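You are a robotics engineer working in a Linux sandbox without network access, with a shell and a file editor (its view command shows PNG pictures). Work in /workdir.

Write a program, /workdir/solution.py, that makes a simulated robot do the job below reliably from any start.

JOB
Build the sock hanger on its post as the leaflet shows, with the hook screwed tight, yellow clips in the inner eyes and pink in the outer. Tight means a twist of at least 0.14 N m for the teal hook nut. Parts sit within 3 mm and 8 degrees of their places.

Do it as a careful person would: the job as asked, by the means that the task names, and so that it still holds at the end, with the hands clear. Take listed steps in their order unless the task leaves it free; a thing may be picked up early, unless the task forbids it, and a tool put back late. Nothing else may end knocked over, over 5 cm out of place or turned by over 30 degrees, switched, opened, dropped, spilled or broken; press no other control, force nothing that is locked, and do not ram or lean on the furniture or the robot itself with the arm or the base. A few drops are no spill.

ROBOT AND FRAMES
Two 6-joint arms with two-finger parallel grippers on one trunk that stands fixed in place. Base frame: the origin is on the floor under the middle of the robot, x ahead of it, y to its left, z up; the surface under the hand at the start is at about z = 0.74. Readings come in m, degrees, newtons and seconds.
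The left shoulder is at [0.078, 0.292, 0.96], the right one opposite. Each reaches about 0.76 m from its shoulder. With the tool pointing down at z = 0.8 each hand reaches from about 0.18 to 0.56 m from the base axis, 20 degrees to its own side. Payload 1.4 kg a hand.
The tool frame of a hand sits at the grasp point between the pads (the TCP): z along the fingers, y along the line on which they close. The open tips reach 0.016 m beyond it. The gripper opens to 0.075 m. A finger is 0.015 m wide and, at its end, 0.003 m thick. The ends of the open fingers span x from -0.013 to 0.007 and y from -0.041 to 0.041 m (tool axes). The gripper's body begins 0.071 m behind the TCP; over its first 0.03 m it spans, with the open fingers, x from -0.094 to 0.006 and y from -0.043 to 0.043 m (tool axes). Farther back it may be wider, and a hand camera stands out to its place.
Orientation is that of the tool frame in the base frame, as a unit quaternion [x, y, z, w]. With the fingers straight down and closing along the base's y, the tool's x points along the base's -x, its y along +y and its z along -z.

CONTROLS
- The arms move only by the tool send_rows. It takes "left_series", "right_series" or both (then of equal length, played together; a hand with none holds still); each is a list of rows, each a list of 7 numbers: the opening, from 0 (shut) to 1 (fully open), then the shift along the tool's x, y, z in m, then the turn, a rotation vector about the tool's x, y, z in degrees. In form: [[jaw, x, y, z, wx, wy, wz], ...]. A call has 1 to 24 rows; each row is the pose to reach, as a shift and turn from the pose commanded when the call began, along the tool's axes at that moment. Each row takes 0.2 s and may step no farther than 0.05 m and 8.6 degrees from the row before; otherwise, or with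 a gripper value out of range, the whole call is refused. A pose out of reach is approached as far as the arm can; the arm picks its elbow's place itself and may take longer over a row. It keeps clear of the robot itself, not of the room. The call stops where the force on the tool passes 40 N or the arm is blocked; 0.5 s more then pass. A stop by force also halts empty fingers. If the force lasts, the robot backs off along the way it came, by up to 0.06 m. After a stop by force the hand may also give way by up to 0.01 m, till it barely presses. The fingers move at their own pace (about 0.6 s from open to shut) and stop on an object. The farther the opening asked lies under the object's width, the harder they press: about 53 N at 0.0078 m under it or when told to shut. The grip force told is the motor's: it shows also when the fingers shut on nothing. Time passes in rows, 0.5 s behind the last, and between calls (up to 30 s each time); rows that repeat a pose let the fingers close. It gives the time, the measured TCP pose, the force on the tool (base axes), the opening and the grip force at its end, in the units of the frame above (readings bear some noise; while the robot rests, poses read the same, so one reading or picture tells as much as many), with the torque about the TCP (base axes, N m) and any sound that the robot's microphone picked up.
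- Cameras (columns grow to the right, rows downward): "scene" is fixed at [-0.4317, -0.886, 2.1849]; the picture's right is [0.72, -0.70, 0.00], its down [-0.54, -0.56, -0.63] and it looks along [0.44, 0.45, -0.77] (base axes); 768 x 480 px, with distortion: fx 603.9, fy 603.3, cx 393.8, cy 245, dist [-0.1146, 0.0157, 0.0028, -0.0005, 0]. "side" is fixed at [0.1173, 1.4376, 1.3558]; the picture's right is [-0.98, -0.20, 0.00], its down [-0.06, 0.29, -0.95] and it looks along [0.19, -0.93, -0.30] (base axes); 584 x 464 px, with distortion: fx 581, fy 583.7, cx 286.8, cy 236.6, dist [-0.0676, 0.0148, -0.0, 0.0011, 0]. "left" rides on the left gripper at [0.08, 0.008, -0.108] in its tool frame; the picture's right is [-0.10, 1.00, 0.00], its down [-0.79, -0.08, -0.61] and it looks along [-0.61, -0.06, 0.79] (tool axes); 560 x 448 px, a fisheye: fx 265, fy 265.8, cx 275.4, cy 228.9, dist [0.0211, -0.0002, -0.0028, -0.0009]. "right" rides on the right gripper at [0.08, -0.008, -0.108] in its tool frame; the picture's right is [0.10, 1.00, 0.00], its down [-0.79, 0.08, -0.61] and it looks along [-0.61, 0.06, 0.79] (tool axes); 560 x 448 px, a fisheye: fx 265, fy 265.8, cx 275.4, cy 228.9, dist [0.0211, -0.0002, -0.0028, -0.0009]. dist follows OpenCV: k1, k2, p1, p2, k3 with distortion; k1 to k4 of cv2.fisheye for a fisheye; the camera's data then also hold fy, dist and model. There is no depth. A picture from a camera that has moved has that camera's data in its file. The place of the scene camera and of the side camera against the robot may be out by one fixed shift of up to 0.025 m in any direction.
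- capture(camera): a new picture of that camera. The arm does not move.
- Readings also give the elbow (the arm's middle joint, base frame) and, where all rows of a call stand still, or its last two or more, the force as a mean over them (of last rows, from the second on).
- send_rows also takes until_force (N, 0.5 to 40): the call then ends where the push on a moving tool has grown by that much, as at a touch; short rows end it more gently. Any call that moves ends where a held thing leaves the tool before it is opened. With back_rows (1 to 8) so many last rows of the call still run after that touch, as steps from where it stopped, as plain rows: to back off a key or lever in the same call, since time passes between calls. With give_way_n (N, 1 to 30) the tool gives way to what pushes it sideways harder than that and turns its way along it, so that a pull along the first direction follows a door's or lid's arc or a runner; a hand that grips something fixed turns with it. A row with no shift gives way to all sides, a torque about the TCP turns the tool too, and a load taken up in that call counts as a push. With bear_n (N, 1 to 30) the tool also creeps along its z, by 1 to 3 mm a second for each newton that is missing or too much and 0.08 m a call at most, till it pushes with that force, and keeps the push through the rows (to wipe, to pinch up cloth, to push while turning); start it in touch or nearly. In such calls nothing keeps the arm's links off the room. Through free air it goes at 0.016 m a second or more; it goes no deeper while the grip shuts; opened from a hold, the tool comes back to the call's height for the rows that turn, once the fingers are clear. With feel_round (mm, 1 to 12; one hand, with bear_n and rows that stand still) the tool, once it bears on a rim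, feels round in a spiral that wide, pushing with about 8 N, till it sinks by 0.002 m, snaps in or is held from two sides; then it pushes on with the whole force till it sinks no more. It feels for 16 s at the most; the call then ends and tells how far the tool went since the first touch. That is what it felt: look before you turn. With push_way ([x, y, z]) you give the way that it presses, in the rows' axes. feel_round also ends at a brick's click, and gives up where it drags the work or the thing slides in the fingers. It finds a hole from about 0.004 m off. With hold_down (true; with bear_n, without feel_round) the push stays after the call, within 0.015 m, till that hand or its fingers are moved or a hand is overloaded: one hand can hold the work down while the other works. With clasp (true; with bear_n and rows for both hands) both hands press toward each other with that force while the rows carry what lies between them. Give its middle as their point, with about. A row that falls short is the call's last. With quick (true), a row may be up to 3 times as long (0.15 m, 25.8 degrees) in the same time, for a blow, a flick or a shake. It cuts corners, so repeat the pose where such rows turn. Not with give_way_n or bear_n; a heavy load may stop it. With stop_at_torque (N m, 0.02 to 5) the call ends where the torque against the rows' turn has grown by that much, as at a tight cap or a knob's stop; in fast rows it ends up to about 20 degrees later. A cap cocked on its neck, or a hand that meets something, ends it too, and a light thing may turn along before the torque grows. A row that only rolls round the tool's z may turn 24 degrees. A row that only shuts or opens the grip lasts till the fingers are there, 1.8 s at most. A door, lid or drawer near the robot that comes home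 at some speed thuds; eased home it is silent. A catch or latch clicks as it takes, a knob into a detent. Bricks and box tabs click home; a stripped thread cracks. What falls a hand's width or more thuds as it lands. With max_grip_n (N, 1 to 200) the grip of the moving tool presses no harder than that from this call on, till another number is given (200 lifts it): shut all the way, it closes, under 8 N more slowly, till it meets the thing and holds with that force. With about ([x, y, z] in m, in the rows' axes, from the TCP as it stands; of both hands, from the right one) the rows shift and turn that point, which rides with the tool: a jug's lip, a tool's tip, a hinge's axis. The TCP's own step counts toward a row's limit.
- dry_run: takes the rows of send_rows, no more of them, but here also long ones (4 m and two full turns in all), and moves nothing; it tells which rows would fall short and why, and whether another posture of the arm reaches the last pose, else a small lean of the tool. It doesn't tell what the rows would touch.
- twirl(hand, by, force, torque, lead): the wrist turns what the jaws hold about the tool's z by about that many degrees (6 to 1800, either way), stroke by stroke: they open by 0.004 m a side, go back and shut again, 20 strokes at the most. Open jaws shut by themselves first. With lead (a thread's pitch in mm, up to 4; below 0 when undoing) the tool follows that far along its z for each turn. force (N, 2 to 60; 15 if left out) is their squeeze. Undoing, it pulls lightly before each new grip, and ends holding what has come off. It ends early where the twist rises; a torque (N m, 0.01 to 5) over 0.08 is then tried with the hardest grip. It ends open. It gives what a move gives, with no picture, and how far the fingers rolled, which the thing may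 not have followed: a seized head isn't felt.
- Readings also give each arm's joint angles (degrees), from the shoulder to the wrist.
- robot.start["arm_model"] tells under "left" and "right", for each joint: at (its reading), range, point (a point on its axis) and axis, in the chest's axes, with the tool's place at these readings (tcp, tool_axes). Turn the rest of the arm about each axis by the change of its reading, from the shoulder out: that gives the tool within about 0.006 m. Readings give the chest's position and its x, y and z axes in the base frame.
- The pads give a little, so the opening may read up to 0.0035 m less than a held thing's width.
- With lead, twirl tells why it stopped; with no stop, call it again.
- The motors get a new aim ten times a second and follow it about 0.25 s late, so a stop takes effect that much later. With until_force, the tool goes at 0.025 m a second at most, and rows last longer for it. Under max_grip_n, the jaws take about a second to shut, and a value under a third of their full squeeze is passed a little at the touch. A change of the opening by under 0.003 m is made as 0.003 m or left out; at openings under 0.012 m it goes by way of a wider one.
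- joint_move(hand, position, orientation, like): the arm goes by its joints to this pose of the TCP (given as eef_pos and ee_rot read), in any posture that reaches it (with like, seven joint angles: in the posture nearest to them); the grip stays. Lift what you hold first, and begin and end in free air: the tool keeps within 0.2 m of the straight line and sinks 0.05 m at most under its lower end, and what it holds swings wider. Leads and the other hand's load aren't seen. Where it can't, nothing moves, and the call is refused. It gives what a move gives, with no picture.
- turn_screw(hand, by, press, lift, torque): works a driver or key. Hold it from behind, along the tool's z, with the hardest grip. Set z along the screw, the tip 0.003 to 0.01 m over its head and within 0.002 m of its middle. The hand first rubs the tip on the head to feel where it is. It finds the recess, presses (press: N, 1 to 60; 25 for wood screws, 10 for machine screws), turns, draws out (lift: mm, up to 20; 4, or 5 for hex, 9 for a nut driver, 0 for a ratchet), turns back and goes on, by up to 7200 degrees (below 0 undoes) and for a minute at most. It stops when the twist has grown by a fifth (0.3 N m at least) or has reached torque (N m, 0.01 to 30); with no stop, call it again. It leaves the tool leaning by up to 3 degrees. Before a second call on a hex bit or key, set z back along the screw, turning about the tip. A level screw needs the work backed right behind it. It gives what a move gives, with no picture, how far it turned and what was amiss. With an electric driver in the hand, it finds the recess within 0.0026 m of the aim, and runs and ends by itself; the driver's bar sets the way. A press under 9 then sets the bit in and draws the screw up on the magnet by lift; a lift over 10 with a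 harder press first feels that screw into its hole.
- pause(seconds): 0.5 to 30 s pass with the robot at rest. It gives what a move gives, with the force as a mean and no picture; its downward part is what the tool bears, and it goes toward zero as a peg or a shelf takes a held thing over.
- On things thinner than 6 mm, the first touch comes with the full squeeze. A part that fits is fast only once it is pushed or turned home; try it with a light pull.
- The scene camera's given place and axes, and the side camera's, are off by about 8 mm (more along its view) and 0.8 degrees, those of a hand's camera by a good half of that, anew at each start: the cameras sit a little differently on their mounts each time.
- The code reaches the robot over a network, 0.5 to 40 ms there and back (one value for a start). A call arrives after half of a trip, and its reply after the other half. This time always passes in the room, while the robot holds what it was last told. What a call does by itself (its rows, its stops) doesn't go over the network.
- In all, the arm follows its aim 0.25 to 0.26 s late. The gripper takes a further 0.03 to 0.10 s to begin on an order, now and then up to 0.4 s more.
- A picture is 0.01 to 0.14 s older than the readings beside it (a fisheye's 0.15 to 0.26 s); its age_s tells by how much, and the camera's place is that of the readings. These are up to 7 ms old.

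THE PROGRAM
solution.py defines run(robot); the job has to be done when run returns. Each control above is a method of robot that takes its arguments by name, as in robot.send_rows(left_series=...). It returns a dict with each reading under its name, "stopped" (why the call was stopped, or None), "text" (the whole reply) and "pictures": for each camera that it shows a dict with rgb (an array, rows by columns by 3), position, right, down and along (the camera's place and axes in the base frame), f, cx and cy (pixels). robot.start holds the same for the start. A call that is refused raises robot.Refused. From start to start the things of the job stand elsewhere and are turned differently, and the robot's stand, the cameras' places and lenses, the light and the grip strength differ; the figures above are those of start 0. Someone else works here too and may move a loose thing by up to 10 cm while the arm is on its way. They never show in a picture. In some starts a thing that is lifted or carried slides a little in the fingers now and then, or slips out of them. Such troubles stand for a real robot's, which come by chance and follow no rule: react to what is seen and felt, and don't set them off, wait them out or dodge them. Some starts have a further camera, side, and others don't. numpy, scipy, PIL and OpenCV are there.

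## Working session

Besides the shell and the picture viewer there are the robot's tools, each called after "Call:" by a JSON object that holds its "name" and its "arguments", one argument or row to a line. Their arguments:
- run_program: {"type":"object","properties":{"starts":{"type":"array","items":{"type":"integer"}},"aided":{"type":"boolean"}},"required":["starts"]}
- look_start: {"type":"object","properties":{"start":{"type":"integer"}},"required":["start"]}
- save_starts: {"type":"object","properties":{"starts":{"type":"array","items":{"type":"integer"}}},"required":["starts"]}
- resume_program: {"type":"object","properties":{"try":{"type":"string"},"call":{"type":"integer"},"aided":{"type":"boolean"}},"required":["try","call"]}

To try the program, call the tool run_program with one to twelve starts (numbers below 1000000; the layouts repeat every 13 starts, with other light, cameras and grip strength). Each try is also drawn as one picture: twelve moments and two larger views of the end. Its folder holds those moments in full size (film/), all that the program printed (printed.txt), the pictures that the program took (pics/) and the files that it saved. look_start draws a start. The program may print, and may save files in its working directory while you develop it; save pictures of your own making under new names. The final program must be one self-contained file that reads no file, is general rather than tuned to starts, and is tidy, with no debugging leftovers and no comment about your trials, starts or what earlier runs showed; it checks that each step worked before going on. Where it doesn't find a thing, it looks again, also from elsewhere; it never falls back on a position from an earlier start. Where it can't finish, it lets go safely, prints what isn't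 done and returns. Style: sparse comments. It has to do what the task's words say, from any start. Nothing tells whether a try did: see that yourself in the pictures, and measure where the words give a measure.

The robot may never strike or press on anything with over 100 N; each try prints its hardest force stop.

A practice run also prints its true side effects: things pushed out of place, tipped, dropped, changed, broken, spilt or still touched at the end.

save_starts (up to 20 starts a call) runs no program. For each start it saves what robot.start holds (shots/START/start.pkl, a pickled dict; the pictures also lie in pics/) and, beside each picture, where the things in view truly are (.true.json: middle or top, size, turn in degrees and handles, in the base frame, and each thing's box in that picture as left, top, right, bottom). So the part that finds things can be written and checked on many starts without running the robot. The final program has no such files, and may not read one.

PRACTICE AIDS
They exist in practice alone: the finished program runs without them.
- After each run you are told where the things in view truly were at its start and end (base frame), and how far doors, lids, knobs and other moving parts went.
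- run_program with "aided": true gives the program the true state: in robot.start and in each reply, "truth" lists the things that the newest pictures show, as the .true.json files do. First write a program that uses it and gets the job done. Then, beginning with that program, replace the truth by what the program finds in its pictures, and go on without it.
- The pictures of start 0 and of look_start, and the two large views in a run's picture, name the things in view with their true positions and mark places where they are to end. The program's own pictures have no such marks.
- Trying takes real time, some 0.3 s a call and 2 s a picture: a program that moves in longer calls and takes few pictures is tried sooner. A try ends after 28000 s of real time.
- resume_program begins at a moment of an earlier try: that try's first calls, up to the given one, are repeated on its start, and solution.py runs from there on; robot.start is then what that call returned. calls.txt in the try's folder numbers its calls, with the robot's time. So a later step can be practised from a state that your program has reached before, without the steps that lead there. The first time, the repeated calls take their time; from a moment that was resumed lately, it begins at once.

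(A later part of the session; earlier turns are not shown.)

```bash
cd /workdir; cat src/c_models.py src/d_view.py
```

```text
from b_solids import *


# ---------------------------------------------------------------- the kit, in mm from the floor under the hub

TABLE_TOP, MAT_TOP, RAIL_TOP, DECK = 740, 749, 759, 817
SLOTS = np.radians([45, -45, 135, -135])
RACKS, RACK_HOLES = (-95, 15), (-205, -259, -313, -367)
PEG, INNER_EYE, OUTER_EYE = 20.1, 54.6, 114.6
ARM_THICK, DISC_THICK = 10, 8
NUT_SEAT, THREAD, STUD_TOP = 835, 6.4, 847
RING, RING_HEIGHT = 19.9, 55.7


def board_shape():
    solids = [box(WOOD, (-170, 130), (-410, 410), (TABLE_TOP, MAT_TOP - 0.4), step=9 * MM),
              box(GREY, (-165, 125), (-405, 405), (MAT_TOP - 0.5, MAT_TOP), step=9 * MM),
              box(WOOD, (-20, 20), (-20, 20), (MAT_TOP, 811)),
              upright(WOOD, 65, 335, MAT_TOP, 760, 3.5), upright(WOOD, 65, 235, MAT_TOP, 765, 3.5),
              upright(WOOD, 65, 235, MAT_TOP, 757, 10)]
    solids += [box(WOOD, (99, 111), (-5, 5), (MAT_TOP, DECK), spin(EZ, angle)) for angle in SLOTS]
    solids += [box(WOOD, (x - 4, x + 4), (175, 395), (MAT_TOP, RAIL_TOP), step=6 * MM) for x in (-118, -28)]
    for x in RACKS:
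        solids.append(box(WOOD, (x - 14, x + 14), (-397, -175), (DECK - 8, DECK), step=6 * MM))
        solids += [box(WOOD, (x - 14, x + 14), (y, y + 10), (MAT_TOP, DECK - 8)) for y in (-397, -185)]
    return Shape(solids)


def hub_shape():
    solids = [upright(WHITE, 0, 0, 811, DECK, 29), upright(STEEL, 0, 0, DECK, STUD_TOP, 4)]
    solids += [upright(WHITE, PEG * math.cos(angle), PEG * math.sin(angle), DECK, 824, 2.7) for angle in SLOTS]
    wall = [(7.6, 7.6)] + [(29 * math.cos(a), 29 * math.sin(a)) for a in np.linspace(15.2, 74.8, 7) * DEG]
    wall = np.array([(x, y, z) for x, y in wall for z in (DECK, 826)]) * MM
    return Shape(solids + [hull(WHITE, apply(spin(EZ, angle), wall)) for angle in SLOTS])


def arm_shape():
    """The origin lies under the root hole, x runs to the eyes."""
    wide, high = (-7, 7), (0, ARM_THICK)
    return Shape([box(TEAL, (-7.5, -3.3), wide, high), upright(TEAL, 0, 0, *high, 5, 3.3),
                  box(TEAL, (-3.3, 3.3), (3.3, 7), high), box(TEAL, (-3.3, 3.3), (-7, -3.3), high),
                  box(TEAL, (3.3, INNER_EYE - 8.6), wide, high), upright(TEAL, INNER_EYE, 0, *high, 13, 8.6),
                  box(TEAL, (INNER_EYE + 8.6, OUTER_EYE - 8.6), wide, high), upright(TEAL, OUTER_EYE, 0, *high, 13, 8.6)])


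def disc_shape():
    """Its rim may look lighter or darker than its face."""
    return Shape([upright(WHITE, 0, 0, DISC_THICK - 0.4, DISC_THICK, 28.5, 5), upright(RIM, 0, 0, 0, DISC_THICK - 0.4, 28.5, 5)])


def clip_shape(colour):
    """The origin lies under the head."""
    def peg(*cuts):
        return hull(colour, np.array([(x * wide, y * 4, z) for wide, z in cuts for x in (-1, 1) for y in (-1, 1)]) * MM, 3 * MM)

    return Shape([upright(colour, 0, 0, 0, 12.2, 10.6), upright(colour, 0, 0, 12.2, 14, 9), upright(colour, 0, 0, -10.3, 0, 7.5),
                  upright(colour, 0, 0, -13.7, -10.3, 2), peg((6.4, -13.7), (4.5, -37.5)), peg((4.5, -37.5), (5.3, -49), (2.9, -60))])


def nut_shape():
    """The origin lies under the bore, the hook opens toward x."""
    bend = [(RING * math.cos(a), 0, RING_HEIGHT + RING * math.sin(a)) for a in np.linspace(218.5, -10, 13) * DEG]
    path = [(0, 0, 20), (0, 0, 29.8)] + bend
    return Shape([upright(TEAL, 0, 0, 0, 17.5, 13.8), upright(TEAL, 0, 0, 17.5, 20, 11.5)]
                 + [tube(TEAL, a, b, 3.5, rims=b is path[-1]) for a, b in zip(path, path[1:])])


# Cross-sections of a finger: z, x of its front edge, y of its pad at that edge and at the back, y of its outer face.
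FINGER = np.array([(16, -3.9, 0.3, 0.25, 2.8), (8, -9.4, -0.1, 0.25, 4.25), (-2, -18.7, 0.2, 0.4, 5.95),
                   (-11, -26.3, 0.7, 0.9, 7.4), (-23, -40.4, 2.1, 1.6, 12.15), (-34, -67, 1.3, 2.3, 16.7),
                   (-44, -90, 0.3, 2.9, 20.8), (-56, -90, 3, 3.6, 25.35)])


def finger_shape(side):
    cuts = [[(front, side * pad, z), (front, side * (pad + 2), z), (7.15 - z / 110, side * heel, z),
             (7.15 - z / 110, side * outer, z)] for z, front, pad, heel, outer in FINGER]
    return Shape([hull(BLACK, np.array(a + b) * MM, 2 * MM) for a, b in zip(cuts, cuts[1:])])


BOARD, HUB = board_shape(), hub_shape()
TABLE = Shape([box(WOOD, (-225, 420), (-515, 515), (700, TABLE_TOP), step=20 * MM)])
FIXED = [(BOARD, np.eye(4)), (HUB, np.eye(4)), (TABLE, np.eye(4))]
FINGERS = {side: finger_shape(side) for side in (1, -1)}
PALM = Shape([box(BLACK, (-94, 11), (-70, 70), (-200, -53), step=20 * MM)])


def gripper_items(tool, width):
    return [(shape, tool @ frame(side * width / 2 * EY)) for side, shape in FINGERS.items()] + [(PALM, tool)]


def placed(x, y, z, turn=0.0):
    return frame(np.array([x, y, z]) * MM) @ spin(EZ, turn)


def resting(height, tilt=0, roll=0):
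    return placed(0, 0, height) @ spin(EX, tilt * DEG) @ spin(EZ, roll * DEG)


def turns(count):
    return spin(EZ, np.arange(count) * 2 * math.pi / count)


class Kind:
    """A sort of loose part: its shape, the ways it can lie, where it can be stowed, and the turns that don't change it."""

    def __init__(self, name, count, shape, rests, stows, symmetries):
        self.name, self.count, self.shape, self.colour = name, count, shape, shape.colour[0]
        self.rests, self.stows, self.symmetries = np.array(rests), np.array(stows), np.array(symmetries)
        self.round = len(symmetries) > 2
        cloud = np.random.default_rng(0).uniform(shape.low, shape.high, (20000, 3))
        depth = -shape.distance(cloud)
        self.core, self.centre = thinned(cloud[depth > 1.2 * MM], 60), cloud[depth > 0].mean(0)
        edges = shape.edges[:, 0]
        self.skin = thinned(edges[shape.distance(edges) > -0.3 * MM], 220)


ARM = Kind("hanger arm", 4, arm_shape(), [resting(0)],
           [placed(x, y, RAIL_TOP, turn) for x, turn in ((-135, 0), (-11, math.pi)) for y in np.arange(199, 380, 28.5)],
           [np.eye(4), resting(ARM_THICK, 180)])
DISC = Kind("clamp disc", 1, disc_shape(), [resting(0)], [placed(65, 235, 757)], turns(24))
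NUT = Kind("hook nut", 1, nut_shape(), [resting(0), resting(16.5, 102), resting(16.5, -102)],
           [placed(65, 335, MAT_TOP)], [np.eye(4)])
CLIPS = [Kind(f"{name} clip", 4, clip_shape(colour), [resting(10.2, 84), resting(10.2, 84, 90)],
              [placed(x, y, DECK, math.pi / 2) for x in RACKS for y in RACK_HOLES], turns(24))
         for name, colour in (("yellow", YELLOW), ("pink", PINK))]
KINDS = [ARM, DISC, NUT] + CLIPS

ARM_PLACES = spin(EZ, SLOTS) @ placed(PEG, 0, DECK)
EYES = {CLIPS[0]: placed(INNER_EYE, 0, ARM_THICK), CLIPS[1]: placed(OUTER_EYE, 0, ARM_THICK)}
PLACES = {ARM: ARM_PLACES, DISC: placed(0, 0, DECK + ARM_THICK)[None], NUT: placed(0, 0, NUT_SEAT + THREAD)[None],
          **{kind: ARM_PLACES @ eye for kind, eye in EYES.items()}}
ENTRIES = {ARM: (9,), DISC: (20,), NUT: (STUD_TOP - NUT_SEAT - THREAD,), CLIPS[0]: (60, 46, 10), CLIPS[1]: (60, 46, 10)}
LOOKALIKES = {ARM: placed(INNER_EYE + OUTER_EYE, 0, 0, math.pi), NUT: spin(EZ, math.pi)}
from c_models import *


# ---------------------------------------------------------------- pictures

PAINT = np.array([[120, 120, 120], [135, 127, 116], [205, 170, 125], [225, 225, 230], [45, 165, 175],
                  [230, 200, 40], [235, 135, 190], [30, 30, 33], [100, 100, 110], [175, 175, 180]], float)


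def tint(rgb):
    """Hue and saturation, and a little of the brightness: a measure that shade hardly changes."""
    light = rgb.mean(-1, keepdims=True)
    return (rgb - light) / (light + 25) + 0.05 * np.log(light + 25)


def contrast_table():
    """For each pair of colours, the mix of tints that steps by about one between them."""
    step = tint(PAINT)[:, None] - tint(PAINT)[None]
    for pair in ((WHITE, GREY), (WHITE, RIM), (RIM, GREY), (BLACK, GREY), (BLACK, WHITE), (BLACK, RIM), (BLACK, ROOM)):
        for a, b in (pair, pair[::-1]):
            step[a, b] = step[a, b].mean()
    step[STEEL] = step[:, STEEL] = 0
    for colour in (GREY, WOOD, WHITE, RIM):
        step[colour, ROOM] = step[ROOM, colour] = 0
    return step / np.maximum((step ** 2).sum(-1, keepdims=True), 1e-9)


CONTRAST = contrast_table()


class View:
    """One picture with its lens and the pose of its camera."""

    def __init__(self, picture):
        self.rgb = np.asarray(picture["rgb"], np.float32)
        self.focal = np.array([picture["f"], picture.get("fy", picture["f"])])
        self.middle = np.array([picture["cx"], picture["cy"]])
        self.dist = np.asarray(picture.get("dist", np.zeros(5)), float)
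        self.fisheye = picture.get("model") == "fisheye"
        axes = np.column_stack([picture[name] for name in ("right", "down", "along")])
        self.pose = frame(picture["position"], Rotation.from_matrix(axes).as_matrix())
        self.mount, self.width = np.eye(4), 0.0
        self.white, self.grey = np.ones(3, np.float32), 130.0

    def bent(self, angle):
        return angle * np.polyval(np.r_[self.dist[3::-1], 1], angle ** 2)

    def pixels(self, local):
        if self.fisheye:
            side = np.hypot(local[..., :1], local[..., 1:2]) + 1e-12
            flat = local[..., :2] / side * self.bent(np.minimum(np.arctan2(side, local[..., 2:]), 1.6))
        else:
            flat = np.clip(local[..., :2] / np.maximum(local[..., 2:], 1e-3), -1.2, 1.2)
            flat = flat * np.polyval([self.dist[1], self.dist[0], 1], (flat ** 2).sum(-1, keepdims=True))
        return flat * self.focal + self.middle

    def project(self, points):
        return self.pixels((points - self.pose[:3, 3]) @ self.pose[:3, :3])

    def rays(self, pixels):
        flat = (pixels - self.middle) / self.focal
        size = np.linalg.norm(flat, axis=-1, keepdims=True) + 1e-12
        true = size.copy()
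        for _ in range(5):
            true += size - (self.bent(true) if self.fisheye
                            else true * np.polyval([self.dist[1], self.dist[0], 1], true ** 2))
        angle = true if self.fisheye else np.arctan(true)
        return np.concatenate([flat / size * np.sin(angle), np.cos(angle)], axis=-1) @ self.pose[:3, :3].T

    def on_level(self, pixels, z):
        rays = self.rays(pixels)
        return self.pose[:3, 3] + rays * ((z - self.pose[2, 3]) / np.minimum(rays[..., 2:], -1e-3))

    def inside(self, pixels, margin=4):
        ok = ((pixels > margin) & (pixels < np.array(self.rgb.shape[1::-1]) - 1 - margin)).all(-1)
        if self.fisheye:
            ok &= np.linalg.norm(pixels - self.middle, axis=-1) < 1.06 * self.focal[0] - margin
        return ok

    def sample(self, pixels, image=None):
        pixels = pixels.astype(np.float32)
        return cv2.remap(self.rgb if image is None else image, pixels[..., 0], pixels[..., 1], cv2.INTER_LINEAR,
                         borderMode=cv2.BORDER_REPLICATE)

    @property
    def tool(self):
        return self.pose @ inv(self.mount)

    def render(self, items, step=3):
        """Distance, colour and item that each pixel should show, with the gripper in view."""
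        height, width = self.rgb.shape[:2]
        pixels = np.stack(np.meshgrid(np.arange(0, width, step), np.arange(0, height, step)), -1) + (step - 1) / 2
        maps = Scene(items + gripper_items(self.tool, self.width)).cast(self.pose[:3, 3], self.rays(pixels.reshape(-1, 2)))
        maps[0][~self.inside(pixels, 1).ravel()] = 0
        return [m.reshape(pixels.shape[:2]).repeat(step, 0).repeat(step, 1)[:height, :width] for m in maps]

    def balance(self, before):
        """Takes the mat as the measure of colour cast and brightness; where it hardly shows, an earlier picture."""
        mat = self.rgb[self.render(FIXED, 6)[1] == GREY]
        self.white, self.grey = before.white, before.grey
        if len(mat) > 12000:
            cast = (np.median(mat, 0) + 1) / PAINT[GREY]
            self.white, self.grey = np.float32(cast / cast.mean()), np.percentile(mat[:, 1], 70)

    def mask(self, colour, leeway=0.0):
        r, g, b = np.moveaxis(cv2.GaussianBlur(self.rgb, (0, 0), 0.7) / self.white, -1, 0)
        light = (r + g + b) / 3 + 10
        red, yellow, margin = (r - g) / light, (g - b) / light, 4 / light - leeway
        if colour == TEAL:
            return (red < -0.12 - margin) & (abs(yellow) < 0.3)
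        if colour == PINK:
            return (red > 0.11 + margin) & (red - 3.5 * yellow > 0.37 + 2 * margin)
        if colour == YELLOW:
            return yellow > 0.27 + 0.68 * np.maximum(red, 0) + margin
        if colour == WOOD:
            return (b < 0.8 * r) & (g < r) & (g > b)
        if leeway:
            return (yellow < 0.06) | (g > 1.2 * self.grey) & (b > 0.8 * r)
        return (b > 0.83 * r) & (g > 0.83 * r) & (r > 0.88 * g) & (g > 1.25 * self.grey) & (yellow < 0.09)

    def possible(self, colour):
        """Pixels that may be of the colour, in glare or in shade."""
        return self.mask(colour, 0.1) | (self.rgb.max(-1) < 0.35 * self.grey) | (self.rgb.min(-1) > 235)


class Outline:
    """The visible outline of some of a scene's items, with the picture's edge strength across it."""

    def __init__(self, view, scene, indices, span, most=900):
        self.view, self.span = view, span
        eye = view.pose[:3, 3]
        found = []
        for i in indices:
            shape, T = scene.items[i]
            sight = shape.edges[:, 0] - apply(inv(T), eye)
            keep = np.nonzero((sight * shape.edges[:, 2]).sum(1) * (sight * shape.edges[:, 3]).sum(1) < 0)[0]
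            edges = shape.edges[keep] @ T[:3, :3].T
            edges[:, 0] += T[:3, 3]
            found.append((edges, shape.edge_colour[keep], np.full(len(keep), i), keep))
        edges, colour, item, number = map(np.concatenate, zip(*found))
        points = edges[:, 0]
        pixels = view.project(points)
        normal = unit(view.project(points + 1e-4 * edges[:, 1]) - pixels)[:, ::-1] * [1, -1]
        outward = view.project(points + 1e-4 * (edges[:, 2] + edges[:, 3])) - pixels
        normal *= np.sign((normal * outward).sum(1))[:, None]
        keep = np.nonzero(view.inside(pixels))[0]
        keep = keep[::max(1, len(keep) // (2 * most))]
        probes = pixels[keep] + np.array([-0.3, -2.0, 0.6, 2.5])[:, None, None] * normal[keep]
        depth, seen, _ = (a.reshape(4, -1) for a in scene.cast(eye, view.rays(probes.reshape(-1, 2))))
        distance = np.linalg.norm(points[keep] - eye, axis=1)
        clear = ((seen[0] == colour[keep]) & (seen[1] == seen[0]) & (seen[2] == seen[3])
                 & (depth[0] > distance - 6 * MM) & (depth[2] > distance - 6 * MM)
                 & CONTRAST[colour[keep], seen[2]].any(1))
        keep, self.beyond = keep[clear], seen[2][clear]
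        self.points, self.pixels, self.normal = points[keep], pixels[keep], normal[keep]
        self.item, self.colour, self.number = item[keep], colour[keep], number[keep]
        self.offsets = np.arange(-span, span + 0.01, 0.5 if span < 8 else 1.0)
        self.strength, self.steep = self.profiles() if len(keep) else np.zeros((2, 0, len(self.offsets)))

    def profiles(self):
        """Across the outline: how far the colours step the expected way, and how steeply they change at all."""
        step = self.offsets[1] - self.offsets[0]
        taps = np.arange(-6, 7) * step
        offsets = np.arange(-self.span + taps[0], self.span - taps[0] + 0.01, step)
        spots = self.pixels[:, None] + offsets[:, None] * self.normal[:, None]
        across = self.normal[:, None, ::-1] * [0.9, -0.9]
        colours = (self.view.sample(spots + across) + self.view.sample(spots - across)) / 2

        def slope(values, width):
            kernel = -taps * np.exp(-0.5 * (taps / width) ** 2)
            return np.lib.stride_tricks.sliding_window_view(values, len(taps), axis=1) @ (kernel / kernel[:6].sum())

        strength = slope(np.einsum("nkc,nc->nk", tint(colours), CONTRAST[self.colour, self.beyond]), 1.3)
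        either_way = np.isin(self.colour, (WHITE, RIM)) & np.isin(self.beyond, (WHITE, RIM, GREY)) & ((self.colour == RIM) | (self.beyond == RIM))
        strength[either_way] = abs(strength[either_way])
        change = slope(colours, 0.3 + 0.8 * step)
        steep = np.linalg.norm(change - 0.6 * change.mean(-1, keepdims=True), axis=-1)
        return strength * self.view.inside(spots[:, 6:-6], 2), steep

    def slopes(self, origin):
        """Pixels that each point moves outward for a shift of the item and a turn about the origin."""
        shift = np.stack([((self.view.project(self.points + 1e-5 * e) - self.pixels) * self.normal).sum(1) / 1e-5
                          for e in np.eye(3)], axis=1)
        return np.hstack([shift, np.cross(self.points - origin, shift)])

    def matches(self, expected, width):
        """Offset of the best edge near the expected one, and how well it shows."""
        before, steep, after = self.steep[:, :-2], self.steep[:, 1:-1], self.steep[:, 2:]
        trust = ((steep >= before) & (steep > after)) * np.clip(self.strength[:, 1:-1] / 0.3 - 0.3, 0, 1)
        near = np.exp(-0.5 * ((self.offsets[1:-1] - expected[:, None]) / width) ** 2)
        best = np.arange(len(steep)), (trust * np.sqrt(steep) * near).argmax(1)
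        curve = np.minimum(before[best] - 2 * steep[best] + after[best], -1e-9)
        fine = np.clip(0.5 * (before[best] - after[best]) / curve, -0.5, 0.5)
        return self.offsets[1:-1][best[1]] + fine * (self.offsets[1] - self.offsets[0]), trust[best]


def best_overlay(outlines, slopes, mean, cover, tries=1200):
    """The step that lays the outlines best on edges, searched within the given spread."""
    rng = np.random.default_rng(0)
    weight = np.linalg.inv(cover)
    J = np.concatenate(slopes)
    offsets = outlines[0].offsets
    strength = np.clip(np.concatenate([o.strength for o in outlines]), -0.1, 0.5).astype(np.float32)
    pick = rng.permutation(len(J))[:260]
    J, strength = J[pick], np.pad(strength[pick], ((0, 0), (1, 1)))
    steps = rng.multivariate_normal(mean, cover, 2 * tries)
    for blur in (4.0, 3.0, 2.0, 1.5, 1.0):
        soft = cv2.GaussianBlur(strength, (0, 1), blur) * math.sqrt(blur)
        k = np.clip((steps @ J.T - offsets[0]) / (offsets[1] - offsets[0]) + 1.5, 0, len(offsets) + 1).astype(int)
        score = soft[np.arange(len(J)), k].mean(1) - 0.001 * ((steps - mean) @ weight * (steps - mean)).sum(1)
        best = steps[np.argsort(-score)[:30]]
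        jitter = np.linalg.inv(J.T @ J / len(J) / (0.6 * blur) ** 2 + 4 * weight)
        steps = best[rng.integers(30, size=tries)] + rng.multivariate_normal(0 * mean, jitter, tries)
    return best[0]


def settle(outlines, slopes, mean, cover, step, widths):
    """Robust least squares for the step; also its covariance and the share of the outline that was found."""
    J, weight = np.concatenate(slopes), np.linalg.inv(cover)
    noise = 0.5 ** 2 * (1 + len(J) / 60)
    for width in widths:
        offset, trust = map(np.concatenate, zip(*(o.matches(s @ step, width) for o, s in zip(outlines, slopes))))
        for _ in range(3):
            w = trust * np.maximum(1 - ((offset - J @ step) / (1.5 * width)) ** 2, 0) ** 2
            information = J.T @ (J * w[:, None]) / noise + weight
            step = np.linalg.solve(information, J.T @ (w * offset) / noise + weight @ mean)
    return step, np.linalg.inv(information), (trust > 0) & (abs(offset - J @ step) < 1.2)


class Fit:
    def __init__(self, pose, cover, hits):
        self.pose, self.cover, self.count, self.total = pose, cover, int(hits.sum()), len(hits)
        self.share = hits.mean() if len(hits) else 0.0


def align(trace, prior, cover, sign=1, start=None, spans=(30, 6, 3)):
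    """The pose, near the prior, at which trace(pose, span) gives outlines that lie on the pictures' edges."""
    pose = prior if start is None else start
    fit = Fit(pose, cover, np.zeros(0, bool))
    for span in spans:
        outlines = trace(pose, span)
        slopes = [sign * o.slopes(pose[:3, 3]) for o in outlines]
        if sum(map(len, slopes)) < 8:
            return Fit(pose, cover, np.zeros(0, bool))
        mean, step = gap(prior, pose), np.zeros(6)
        if span > 8:
            step = best_overlay(outlines, slopes, mean, cover)
        step, posterior, hits = settle(outlines, slopes, mean, cover, step, {6: (3, 2, 1.5), 3: (1.5, 1)}.get(span, (3, 2)))
        pose = nudged(pose, step)
        fit = Fit(pose, posterior, hits)
    return fit


def anneal(score, poses, schedule, rng, kept=40, tries=900, freedom=1):
    """Improves poses by trying ever smaller steps from the best ones; the best come first."""
    for shift, turn, blur in schedule:
        values = score(poses, blur)
        best = np.argsort(-values)[:kept]
        parents, values = poses[best], values[best]
        steps = rng.normal(size=(tries, 6)) * rng.uniform(0.3, 1.2, (tries, 1)) * np.sqrt(np.diag(spread(shift, turn)))
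        poses = np.concatenate([parents, nudged(parents[rng.integers(len(parents), size=tries)], steps * freedom)])
    return parents, values
```

```bash
cd /workdir; cat src/e_arm.py
```

```text
from d_view import *
from dbg import *  # dbg


# ---------------------------------------------------------------- one arm

OPENING = 0.075
FRICTION_LAG = np.radians([0.18, 0.7, 0.5, 0.6, 0.4, 0.35])


class Calibration:
    """Kalman filter for how the tool truly lies against the board, given the joint readings.

    The state holds the shoulder's pose, the joints' offsets, sag and play, and what is left over near the last look.
    """

    LEFT_OVER = spread(0.7, 0.15)

    def __init__(self, hand, board):
        self.hand, self.shoulder = hand, inv(board) @ frame(SHOULDER[hand])
        self.state = np.r_[np.zeros(12), np.radians([0, 0, 0.3, 0.45, 1, 0, -0.2, -0.05, 0, -0.05, 0, -0.03]), np.zeros(6)]
        self.cover = block_diag(spread(20, (1, 1, 3)), np.diag(np.radians(
            [1, 2, 3, 3, 3, 3, 0.01, 0.15, 0.2, 0.4, 0.7, 0.01, 0.12, 0.06, 0.06, 0.1, 0.12, 0.12]) ** 2), self.LEFT_OVER)

    def base(self):
        return nudged(self.shoulder, self.state[:6]) @ frame(-SHOULDER[self.hand])

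    def true_joints(self, q, way):
        q = q + self.state[6:12]
        return q + self.state[12:18] * weight_torques(self.hand, q) + self.state[18:24] * way

    def tool(self, q, way):
        return nudged(self.base() @ forward(self.hand, self.true_joints(q, way)), self.state[24:])

    def rough_joints(self, tools):
        return inverse(self.hand, inv(self.base()) @ tools) - self.state[6:12] - self.state[12:18] * [0, 8, 5, 0.5, 0, 0]

    def joints(self, tool, way):
        true = inverse(self.hand, inv(self.base()) @ nudged(tool, -self.state[24:]))
        q = true - self.state[6:12]
        for _ in range(2):
            q = q + true - self.true_joints(q, way)
        return q

    def slopes(self, q, way, point):
        tip, base = self.tool(q, way)[:3, 3], self.base()
        J = np.kron(np.eye(2), base[:3, :3]) @ jacobian(self.hand, self.true_joints(q, way))
        load = weight_torques(self.hand, q + self.state[6:12])
        return lever(point - tip) @ np.hstack([lever(tip - apply(base, SHOULDER[self.hand])), J, J * load, J * way, np.eye(6)])

    def moved(self, angle):
        kept = np.r_[np.ones(24), np.full(6, math.exp(-angle / 0.5) * 0.97)]
        self.state *= kept
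        self.cover *= np.outer(kept, kept)
        self.cover[24:, 24:] += (1 - kept[-1] ** 2) * self.LEFT_OVER

    def board_shift(self, shift, turn):
        """What it adds to the covariance if the board may have slid by so much."""
        to_shoulder = lever(self.shoulder[:3, 3])
        return block_diag(to_shoulder @ spread((shift, shift, 0), (0, 0, turn)) @ to_shoulder.T, np.zeros((24, 24)))

    def correct(self, H, step, posterior):
        prior = H @ self.cover @ H.T
        gain = self.cover @ H.T @ np.linalg.inv(prior)
        self.state += gain @ step
        self.cover -= gain @ (prior - posterior) @ gain.T


class Arm:
    def __init__(self, robot, hand):
        self.robot, self.hand = robot, hand
        self.q = read_joints(robot.start, hand)
        self.aim, self.way, self.lag = self.q.copy(), np.zeros(6), np.outer([-1, 1], FRICTION_LAG)
        self.reply, self.jaw, self.width = robot.start, 1.0, robot.start[hand + "_width"]
        self.view = View(robot.start["pictures"][hand])
        self.mount = inv(forward(hand, self.q)) @ self.view.pose
        self.calibration = Calibration(hand, np.eye(4))
        self.held, self.hold, self.first_hold, self.grip, self.opening = None, None, None, 0.0, OPENING

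    @property
    def tool(self):
        return self.calibration.tool(self.q, self.way)

    @property
    def gripping(self):
        return self.width > max(self.grip - 5 * MM, 2.5 * MM)

    def carry_along(self):
        if self.held:
            self.held.pose = self.tool @ self.hold

    def reading(self, name):
        return np.array(self.reply[f"{self.hand}_{name}"])

    def note(self, reply):
        q = read_joints(reply, self.hand)
        if abs(q - self.q).max() > 0.05 * DEG:
            self.calibration.moved(np.linalg.norm(q - self.q))
        self.reply, self.q, self.width = reply, q, reply[self.hand + "_width"]
        self.carry_along()

    def picture(self):
        view = View(self.robot.capture(camera=self.hand)["pictures"][self.hand])
        view.pose, view.mount, view.width = self.tool @ self.mount, self.mount, self.width
        return view

    def send(self, aims, **options):
        """Plays commanded joint angles as rows; False if the call was stopped."""
        poses = inv(forward(self.hand, self.aim)) @ forward(self.hand, np.array(aims))
        rows = np.column_stack([np.full(len(poses), self.jaw), poses[:, :3, 3], rotvec(poses[:, :3, :3]) / DEG])
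        self.note(self.robot.send_rows(**{self.hand + "_series": rows.tolist()}, **options))
        self.aim = np.array(aims[-1])
        if self.reply["stopped"] or "bear_n" in options:
            self.relax()
        return not self.reply["stopped"]

    def relax(self):
        """Commands the pose that the arm has, so that it stops pressing and its command is known again."""
        reply, self.aim = self.reply, self.q.copy()
        pose = forward(self.hand, self.aim)
        self.note(self.robot.joint_move(hand=self.hand, position=pose[:3, 3].tolist(), like=list(reply[self.hand + "_joint angles"]),
                                        orientation=Rotation.from_matrix(pose[:3, :3]).as_quat().tolist()))
        self.reply = {**self.reply, "stopped": reply["stopped"], "text": reply["text"]}

    def short_steps(self, start, end):
        step = gap(forward(self.hand, end), forward(self.hand, start))
        if np.linalg.norm(step[:3]) < 0.049 and np.linalg.norm(step[3:]) < 8.5 * DEG and abs(end - start).max() < 20 * DEG:
            return [end]
        return self.short_steps(start, (start + end) / 2) + self.short_steps((start + end) / 2, end)

    def follow(self, path, free=True, **options):
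        """Runs through joint readings, leading each joint by its friction; False if it didn't get there."""
        start, aims, last, way = self.q, [self.aim], self.q, np.zeros(6)
        path = np.clip(path, *LIMITS.T)
        for q in path:
            moving = abs(q - last) > 0.06 * DEG
            way, last = np.where(moving, np.sign(q - last), way), np.where(moving, q, last)
            aims += self.short_steps(aims[-1], q + self.lead(way))
        self.way = np.where(way == 0, self.way, way)
        aims += aims[-1:]
        before = self.aim.copy()  # dbg
        if not all(self.send(aims[i:i + 24], **options) for i in range(1, len(aims), 24)):
            return False
        record(self.hand, start, np.array(path), before, self.aim.copy(), self.q.copy(), self.lead(way), way, free)  # dbg
        if free and abs(self.q - path[-1]).max() > 2.5 * DEG:
            self.relax()
            return False
        if free and len(path) > 2:
            joints = np.nonzero(abs(path[-1] - path[-3]) > 0.5 * DEG)[0]
            self.lag[(way[joints] > 0).astype(int), joints] += 0.12 * np.clip(path[-1] - self.q, -0.5 * DEG, 0.5 * DEG)[joints]
        return True

    def lead(self, way):
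        return np.where(way > 0, self.lag[1], self.lag[0]) * abs(way)

    def sweep(self, goal, pace=1.0):
        """Goes to joint readings on a straight line among the joints."""
        poses = forward(self.hand, np.linspace(self.q, goal, 9))
        steps = np.array([gap(b, a) for a, b in zip(poses, poses[1:])])
        length = np.maximum(np.linalg.norm(steps[:, :3], axis=1) / 0.04, np.linalg.norm(steps[:, 3:], axis=1) / (7.5 * DEG))
        count = 1 + int(8 * length.max() / pace)
        shares = np.interp(np.arange(1, count + 3), [0, 1, count + 1, count + 2], [0, 0.3, count - 0.3, count]) / count
        return self.follow(self.q + shares[:, None] * (goal - self.q))

    def glide(self, goal, pace=8 * MM, free=True, **options):
        """Takes the tool straight to a pose."""
        step = gap(self.tool, goal)
        count = max(3, math.ceil(max(np.linalg.norm(step[:3]), np.linalg.norm(step[3:]) * 0.1) / pace))
        change = self.calibration.joints(goal, self.way) - self.calibration.joints(nudged(goal, step * 0.2), self.way)
        way = np.where(abs(change) > 0.012 * DEG, np.sign(change), self.way)
        rests = (1 + np.cos(np.arange(1, count + 1) / count * math.pi)) / 2
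        return self.follow([self.calibration.joints(nudged(goal, step * rest), way) for rest in rests], free, **options)

    def trace(self, tools, free=True, **options):
        """Takes the tool through poses."""
        return self.follow([self.calibration.joints(tool, self.way) for tool in tools], free, **options)

    def set_jaw(self, width, **options):
        jaw, self.jaw = self.jaw, float(np.clip(width / OPENING, 0, 1))
        if jaw != self.jaw:
            self.send([self.aim], **options)
```

```bash
cd /workdir; cat src/f_world.py src/dbg.py
```

```text
from e_arm import *


# ---------------------------------------------------------------- where things are

def floor_spots(xs, ys):
    """Points of the fixed things, as seen from far above, and their colours."""
    eye = 10 * EZ
    rays = unit(np.array([(x, y, MAT_TOP) for x in xs for y in ys]) * MM - eye)
    depth, colour, _ = Scene(FIXED).cast(eye, rays)
    return eye + rays * np.where(colour == ROOM, -(eye[2] - TABLE_TOP * MM) / rays[:, 2], depth)[:, None], colour


def find_mount(views):
    """The camera's pose on the hand, from the outline of the fingers at several openings."""
    def trace(pose, span):
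        for view in views:
            view.pose = pose
        return [Outline(view, Scene(gripper_items(np.eye(4), view.width)), [0, 1], span) for view in views]

    return align(trace, views[0].mount, spread(3.5, 0.25), -1, spans=(30, 6, 3, 3))


def rough_camera(view, cover, rng):
    """The camera pose from which floor, table and mat lie as the picture shows them."""
    spots, colour = floor_spots(np.arange(-295, 180, 30), np.arange(-570, 571, 30))
    expected = [np.select([colour == WOOD, colour == ROOM], [1, floor], mat) for floor, mat in ((0, 0.4), (0.3, 0))]
    images = [np.clip(view.rgb @ np.float32([1, 1, -2]), 0, 110), view.rgb[..., 0]]
    shown = (view.render([])[0] > 0.3).astype(np.float32)

    def score(poses, blur):
        pixels = view.pixels(apply(inv(poses), spots))
        weight = view.sample(pixels, shown) * view.inside(pixels) + 1e-6
        total = 0
        for image, model in zip(images, expected):
            pair = [view.sample(pixels, cv2.GaussianBlur(image, (0, 0), blur)), model + 0 * weight]
            pair = [v - np.average(v, axis=1, weights=weight)[:, None] for v in pair]
            sums = [(weight * pair[i] * pair[j]).sum(1) for i, j in ((0, 1), (0, 0), (1, 1))]
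            total = total + sums[0] / np.sqrt(sums[1] * sums[2] + 1e-9)
        return total * weight.mean(1) ** 0.3

    poses = nudged(view.pose, rng.multivariate_normal(np.zeros(6), cover, 3000))
    return anneal(score, poses, [(25, 2, 6), (15, 1.5, 5), (10, 1, 4), (6, 0.7, 3), (4, 0.4, 2)], rng, tries=600)[0][0]


LEVEL, FREE = np.array([1, 1, 0, 0, 0, 1]), np.ones(6)


def doubt(kind, pose, shift, turn):
    """Covariance of a part's pose; a round one may have any turn about its own axis."""
    own = np.r_[0, 0, 0, pose[:3, 2]] * 35 * DEG * kind.round
    return spread(shift, turn) + np.outer(own, own)


def apart(kind, first, second):
    """How far two poses of a part differ, at the worst of its points."""
    points = kind.core[:6] * ([0, 0, 1] if kind.round else [1, 0, 0] if kind is ARM else 1)
    points = points + ARM_THICK / 2 * MM * EZ * (kind is ARM)
    return np.linalg.norm(apply(first - second, points), axis=-1).max(-1)


class Part:
    def __init__(self, kind, pose, cover):
        self.kind, self.pose, self.cover = kind, pose, cover

    @property
    def item(self):
        return self.kind.shape, self.pose

    @property
    def face_up(self):
        return max(self.pose @ self.kind.symmetries, key=lambda pose: pose[2, 2])

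    @property
    def centre(self):
        return apply(self.pose, self.kind.centre)


class Evidence:
    """The pixels of a colour in one picture that no known thing accounts for."""

    def __init__(self, world, view, colour, without):
        self.view = view
        depth, painted, _ = view.render(world.items(without))
        rows, columns = np.nonzero(view.mask(colour))
        shown = np.zeros(depth.shape, np.uint8)
        shown[rows, columns] = 1
        foreign = (painted == ROOM) | (depth == 0) | (cv2.dilate(np.uint8(painted == colour), np.ones((7, 7))) > 0)
        foreign[rows, columns] |= world.from_leaflet(view.on_level(np.column_stack([columns, rows]), TABLE_TOP * MM)) < -8 * MM
        self.spare = cv2.morphologyEx(shown * ~foreign, cv2.MORPH_OPEN, np.ones((2, 2)))
        self.outside = cv2.distanceTransform(1 - self.spare, cv2.DIST_L2, 3)
        unclear = np.where(shown, foreign, view.possible(colour))
        self.depth = np.float32(np.where(unclear, 0, np.minimum(depth, 9)))

    def score(self, points, blur):
        view = self.view
        pixels = view.project(points)
        value = np.maximum(1 - view.sample(pixels, self.outside) / blur, -1)
        seen = np.linalg.norm(points - view.pose[:3, 3], axis=-1) < view.sample(pixels, self.depth) + 4 * MM
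        return np.where(seen & view.inside(pixels), value, 0).mean(1)

    def tally(self, kind, pose):
        """Of the pixels that the part would cover: how many show its colour, and how many clearly don't."""
        view = self.view
        corners = view.project(apply(pose, kind.skin))
        low, high = np.maximum(corners.min(0), 0).astype(int), np.minimum(corners.max(0) + 1, self.depth.shape[::-1]).astype(int)
        x, y = (a.ravel() for a in np.meshgrid(np.arange(low[0], high[0]), np.arange(low[1], high[1])))
        depth, colour, _ = Scene([(kind.shape, pose)]).cast(view.pose[:3, 3], view.rays(np.column_stack([x, y])))
        outside = self.outside[y, x][(depth < self.depth[y, x] + 2 * MM) & (colour == kind.colour)]
        return np.array([(outside == 0).sum(), (outside > 1.5).sum()])

    def guesses(self, kind, count, tumbled, rng):
        """Poses that put some point of the part on a spare pixel."""
        pixels = np.argwhere(self.spare)[:, ::-1]
        if len(pixels) < 10:
            return np.zeros((0, 4, 4))
        poses = spin(EZ, rng.uniform(0, 2 * math.pi, count)) @ kind.rests[rng.integers(len(kind.rests), size=count)]
        floor = rng.choice([TABLE_TOP, MAT_TOP, MAT_TOP, RAIL_TOP if kind is ARM else MAT_TOP], count)
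        if tumbled:
            poses[::2, :3, :3] = Rotation.random(len(poses[::2]), rng).as_matrix()
            floor = TABLE_TOP + 100 * rng.random(count) ** 2
        anchors = np.einsum("nij,nj->ni", poses[:, :3, :3], kind.core[rng.integers(len(kind.core), size=count)])
        heights = floor * MM + poses[:, 2, 3] + anchors[:, 2]
        poses[:, :3, 3] = self.view.on_level(pixels[rng.integers(len(pixels), size=count)], heights[:, None]) - anchors
        return poses


class World:
    """The parts that were found, and how far back the table is known to be bare, in the board's frame."""

    BACK = np.stack(np.meshgrid(np.arange(175, 300, 5), np.arange(-500, 501, 20), TABLE_TOP), -1)[:, :, 0] * MM

    def __init__(self):
        self.parts, self.rng = [], np.random.default_rng(0)
        self.bare = np.zeros(self.BACK.shape[:2], bool)
        self.foot = self.BACK[:, 0, 0]

    def of(self, kind):
        return [part for part in self.parts if part.kind is kind]

    def missing(self, kind):
        return kind.count - len(self.of(kind))

    def items(self, without=None):
        return FIXED + [part.item for part in self.parts if part is not without]

    def scene(self, view, first=(), without=None):
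        return Scene(list(first) + self.items(without) + gripper_items(view.tool, view.width))

    def note_table(self, view):
        pixels = view.project(self.BACK)
        plain = cv2.erode(np.float32(view.mask(WOOD) | view.mask(TEAL)), np.ones((2, 2)))
        self.bare |= view.inside(pixels) & (view.sample(pixels, plain) > 0.4)
        clear = np.cumprod(self.bare, axis=1).sum(1)
        self.foot = self.BACK[0, 0, 0] + 5 * MM * minimum_filter1d(clear, 5)

    def from_leaflet(self, points):
        """Distance from the leaflet, which leans back from where the bare table ends."""
        return np.interp(points[..., 1], self.BACK[:, 0, 1], self.foot) + 0.3 * (points[..., 2] - TABLE_TOP * MM) - points[..., 0]

    def distance(self, points, without=None, far=15 * MM):
        """Signed distance of points from all things, up to a limit."""
        flat = points.reshape(-1, 3)
        result = np.minimum(self.from_leaflet(flat), far)
        for shape, T in self.items(without):
            corners = apply(T, list(itertools.product(*zip(shape.low, shape.high))))
            near = within(flat, corners.min(0) - far, corners.max(0) + far)
            result[near] = np.minimum(result[near], shape.distance(apply(inv(T), flat[near]), far))
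        return result.reshape(points.shape[:-1])

    def place_camera(self, view, prior, cover, held=None, **options):
        """Fits the camera's pose to the outline of the board and the hub."""
        hold = held and inv(view.pose) @ held.pose

        def trace(pose, span):
            view.pose = pose
            if held:
                held.pose = pose @ hold
            return [Outline(view, self.scene(view), [0, 1], span)]

        return align(trace, prior, cover, -1, **options)

    def fit(self, kind, views, prior, cover, without=None, **options):
        """Fits a part's pose to its outline."""
        def trace(pose, span):
            return [Outline(view, self.scene(view, [(kind.shape, pose)], without), [0], span, 300) for view in views]

        return align(trace, prior, cover, **options)

    def absence(self, kind, views, pose, without):
        """The share of a part's visible surface at which the pictures clearly show something else."""
        wrong, total = 0, 10
        for view in views:
            pixels = view.project(apply(pose, np.concatenate([kind.core, (kind.core + kind.core[::-1]) / 2, kind.skin])))
            pixels = pixels[view.inside(pixels)]
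            _, colour, owner = self.scene(view, [(kind.shape, pose)], without).cast(view.pose[:3, 3], view.rays(pixels))
            x, y = pixels[(owner == 0) & (colour == kind.colour)].round().astype(int).T
            possible = cv2.dilate(np.uint8(view.possible(kind.colour)), np.ones((5, 5)))
            wrong, total = wrong + (possible[y, x] == 0).sum(), total + len(x)
        return wrong / total

    def search(self, kind, views, without=None):
        """The best fit of one more part of this kind to pictures from several sides, or None."""
        evidence = [Evidence(self, view, kind.colour, without) for view in views]

        def score(poses, blur):
            points = apply(poses, kind.core)
            sunk = np.maximum(TABLE_TOP * MM - points[..., 2].min(1), 0) / (15 * MM)
            return sum(e.score(points, blur) - sunk for e in evidence) - 9 * ~on_table(poses[:, :3, 3])

        def trials():
            seats = np.concatenate([kind.stows, PLACES[kind]])
            yield from ((pose, 1.5, 1.5, 1.15) for pose in seats[score(seats, 3) > 0.15])
            for freedom, shift, turn, favour in ((LEVEL, (3, 3, 0.8), (2, 2, 6), 1.0), (FREE, 3, 6, 0.85)):
                poses = np.concatenate([e.guesses(kind, 5000 // len(views), freedom is FREE, self.rng) for e in evidence])
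                poses = poses[np.argsort(-score(poses, 5))[:400]] if len(poses) else poses
                for _ in range(3):
                    if len(poses):
                        near = apart(kind, poses, poses[0]) < 25 * MM
                        found, values = anneal(score, poses[near], [(6, 10, 5), (4, 7, 3), (2.5, 4, 2), (1.5, 3, 1.5), (1, 1, 1)],
                                               self.rng, 20, 300, freedom)
                        poses = poses[~near]
                        twins = [found[0]] + ([found[0] @ LOOKALIKES[kind]] if kind in LOOKALIKES else [])
                        yield from ((pose, shift, turn, favour) for pose in twins if values[0] > 0.2)

        best, most = None, 0
        for pose, shift, turn, favour in trials():
            fit = self.fit(kind, views, pose, doubt(kind, pose, shift, turn), without, spans=(9, 6, 3))
            shown, missing = sum(e.tally(kind, fit.pose) for e in evidence)
            if favour > 1 and fit.share > 0.75 and fit.count > 50 and shown > 100 + 20 * missing and apart(kind, pose, fit.pose) < 3 * MM:
                return fit
            room = self.distance(apply(fit.pose, kind.skin), without).min()
            value = (shown - 2 * missing) * favour * math.sqrt(fit.share) * (1 if favour > 1 or abs(room) < 3 * MM else 0.7)
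            if value > most and shown > 100 and fit.share > 0.5 and fit.count > 25:
                best, most = fit, value
        return best


def on_table(points):
    return (points[:, 0] > -0.24) & (points[:, 0] < 0.3) & (abs(points[:, 1]) < 0.53)


def on_board(points, margin):
    return (abs(points[..., 0] + 0.02) < 0.15 + margin) & (abs(points[..., 1]) < 0.41 + margin)
from a_geom import *
import pickle,time,copy,os
np.set_printoptions(precision=1,suppress=True,linewidth=200)
U=np.r_[[MM]*3,[DEG]*3]
KEPT=[];T0=time.time();CLOCK=[None]
def log(*a):
    if a[0]=='MISHAP': STATE['mishaps']=STATE.get('mishaps',0)+1
    with open('log.txt','a') as f: print('%4d'%(time.time()-T0),CLOCK[0]() if CLOCK[0] else '',*a,file=f)
def show(T): return '%s z%s x%s'%((T[:3,3]/MM).round(1),np.array2string(T[:3,2],precision=2),np.array2string(T[:3,0],precision=2))
def desc(T): return 'at %s tilt %.0f head %.0f'%((T[:3,3]/MM).round(),math.acos(min(1,-T[2,2]))/DEG,math.atan2(-T[0,1],T[1,1])/DEG)
def keep(v,W):
    v=copy.copy(v);v.parts=[(p.kind.name,p.pose) for p in W.parts];v.rgb=v.rgb.astype(np.uint8);os.makedirs('views',exist_ok=True);KEPT.append(0);pickle.dump(v,open('views/%03d.pkl'%(len(KEPT)-1),'wb'))

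STATE=dict(truth=None,calls=0)
def truth(part):
    tr=STATE['truth']
    if not tr: return
    hub=STATE.get('hub')
    if hub is None: return
    sh=part.kind.shape;mine=apply(part.pose,(sh.low+sh.high)/2)
    c=[(apply(spin(EZ,-STATE.get('yaw',0)*DEG),np.array(t['centre'])-[hub[0],hub[1],0]),t) for t in tr if part.kind.name.split()[-1] in t['name'] and (part.kind.name.split()[0] in t['name'])]
    if c:
        p,t=min(c,key=lambda x:np.linalg.norm(x[0]-mine));log('   TRUTH',p/MM,'yaw',t.get('yaw'),'tilt',t.get('tilt'),'mine-true',(mine-p)/MM)
class Enough(Exception): pass
class Proxy:
    def __init__(s,robot): s.robot=robot;s.start=robot.start;s.Refused=robot.Refused;s.t=robot.start.get('t',0);CLOCK[0]=lambda:'c%d t%.0f'%(STATE['calls'],s.t);STATE['truth']=robot.start.get('truth')
    def __getattr__(s,name):
        def f(**kw):
            r=getattr(s.robot,name)(**kw);STATE['calls']+=1;s.t=r.get('t',s.t);STATE['truth']=r.get('truth',STATE['truth'])
            for t in STATE['truth'] or ():
                if t['name']=='brown work board': STATE['yaw']=t['yaw']+90
                if t['name']=='hanger hub':
                    was=STATE.setdefault('hub0',t['centre']);STATE['hub']=t['centre']
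                    if math.dist(was,t['centre'])>.0015: log('BOARD MOVED',(np.array(t['centre'])-was)/MM,STATE.get('yaw'));STATE['hub0']=t['centre']
            if s.t>STATE.get('limit',1e9) or STATE.get('mishaps',0)>STATE.get('most',99): raise Enough()
            if name!='capture':
                with open('replies.txt','a') as o: print('---',STATE['calls'],name,{k:v for k,v in kw.items() if 'series' not in k},'\n',r.get('text'),file=o)
                if r.get('stopped'): log('STOPPED',r['stopped'])
                if r.get('sound') or r.get('heard'): log('SOUND',r.get('sound') or r.get('heard'))
            return r
        return f
def checkpoint(w):
    import c_models as c,io
    class P(pickle.Pickler):
        def persistent_id(s,o):
            if isinstance(o,c.Kind): return o.name
            if isinstance(o,Proxy): return 'robot'
            if isinstance(o,dict) and 'pictures' in o: return 'reply'
    os.makedirs('cp',exist_ok=True)
    with open('cp/%d.pkl'%STATE['calls'],'wb') as f: P(f).dump((w,STATE['calls'],STATE.get('hub')))
    log('CHECKPOINT',STATE['calls'])
def restore(file,robot):
    import c_models as c
    class P(pickle.Unpickler):
        def persistent_load(s,n): return robot if n=='robot' else (robot and robot.start) if n=='reply' else next(k for k in c.KINDS if k.name==n)
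    w,STATE['calls'],STATE['hub']=P(open(file,'rb')).load();return w
def record(*a):
    with open('moves.pkl','ab') as f: pickle.dump((STATE['calls'],)+a,f)
```

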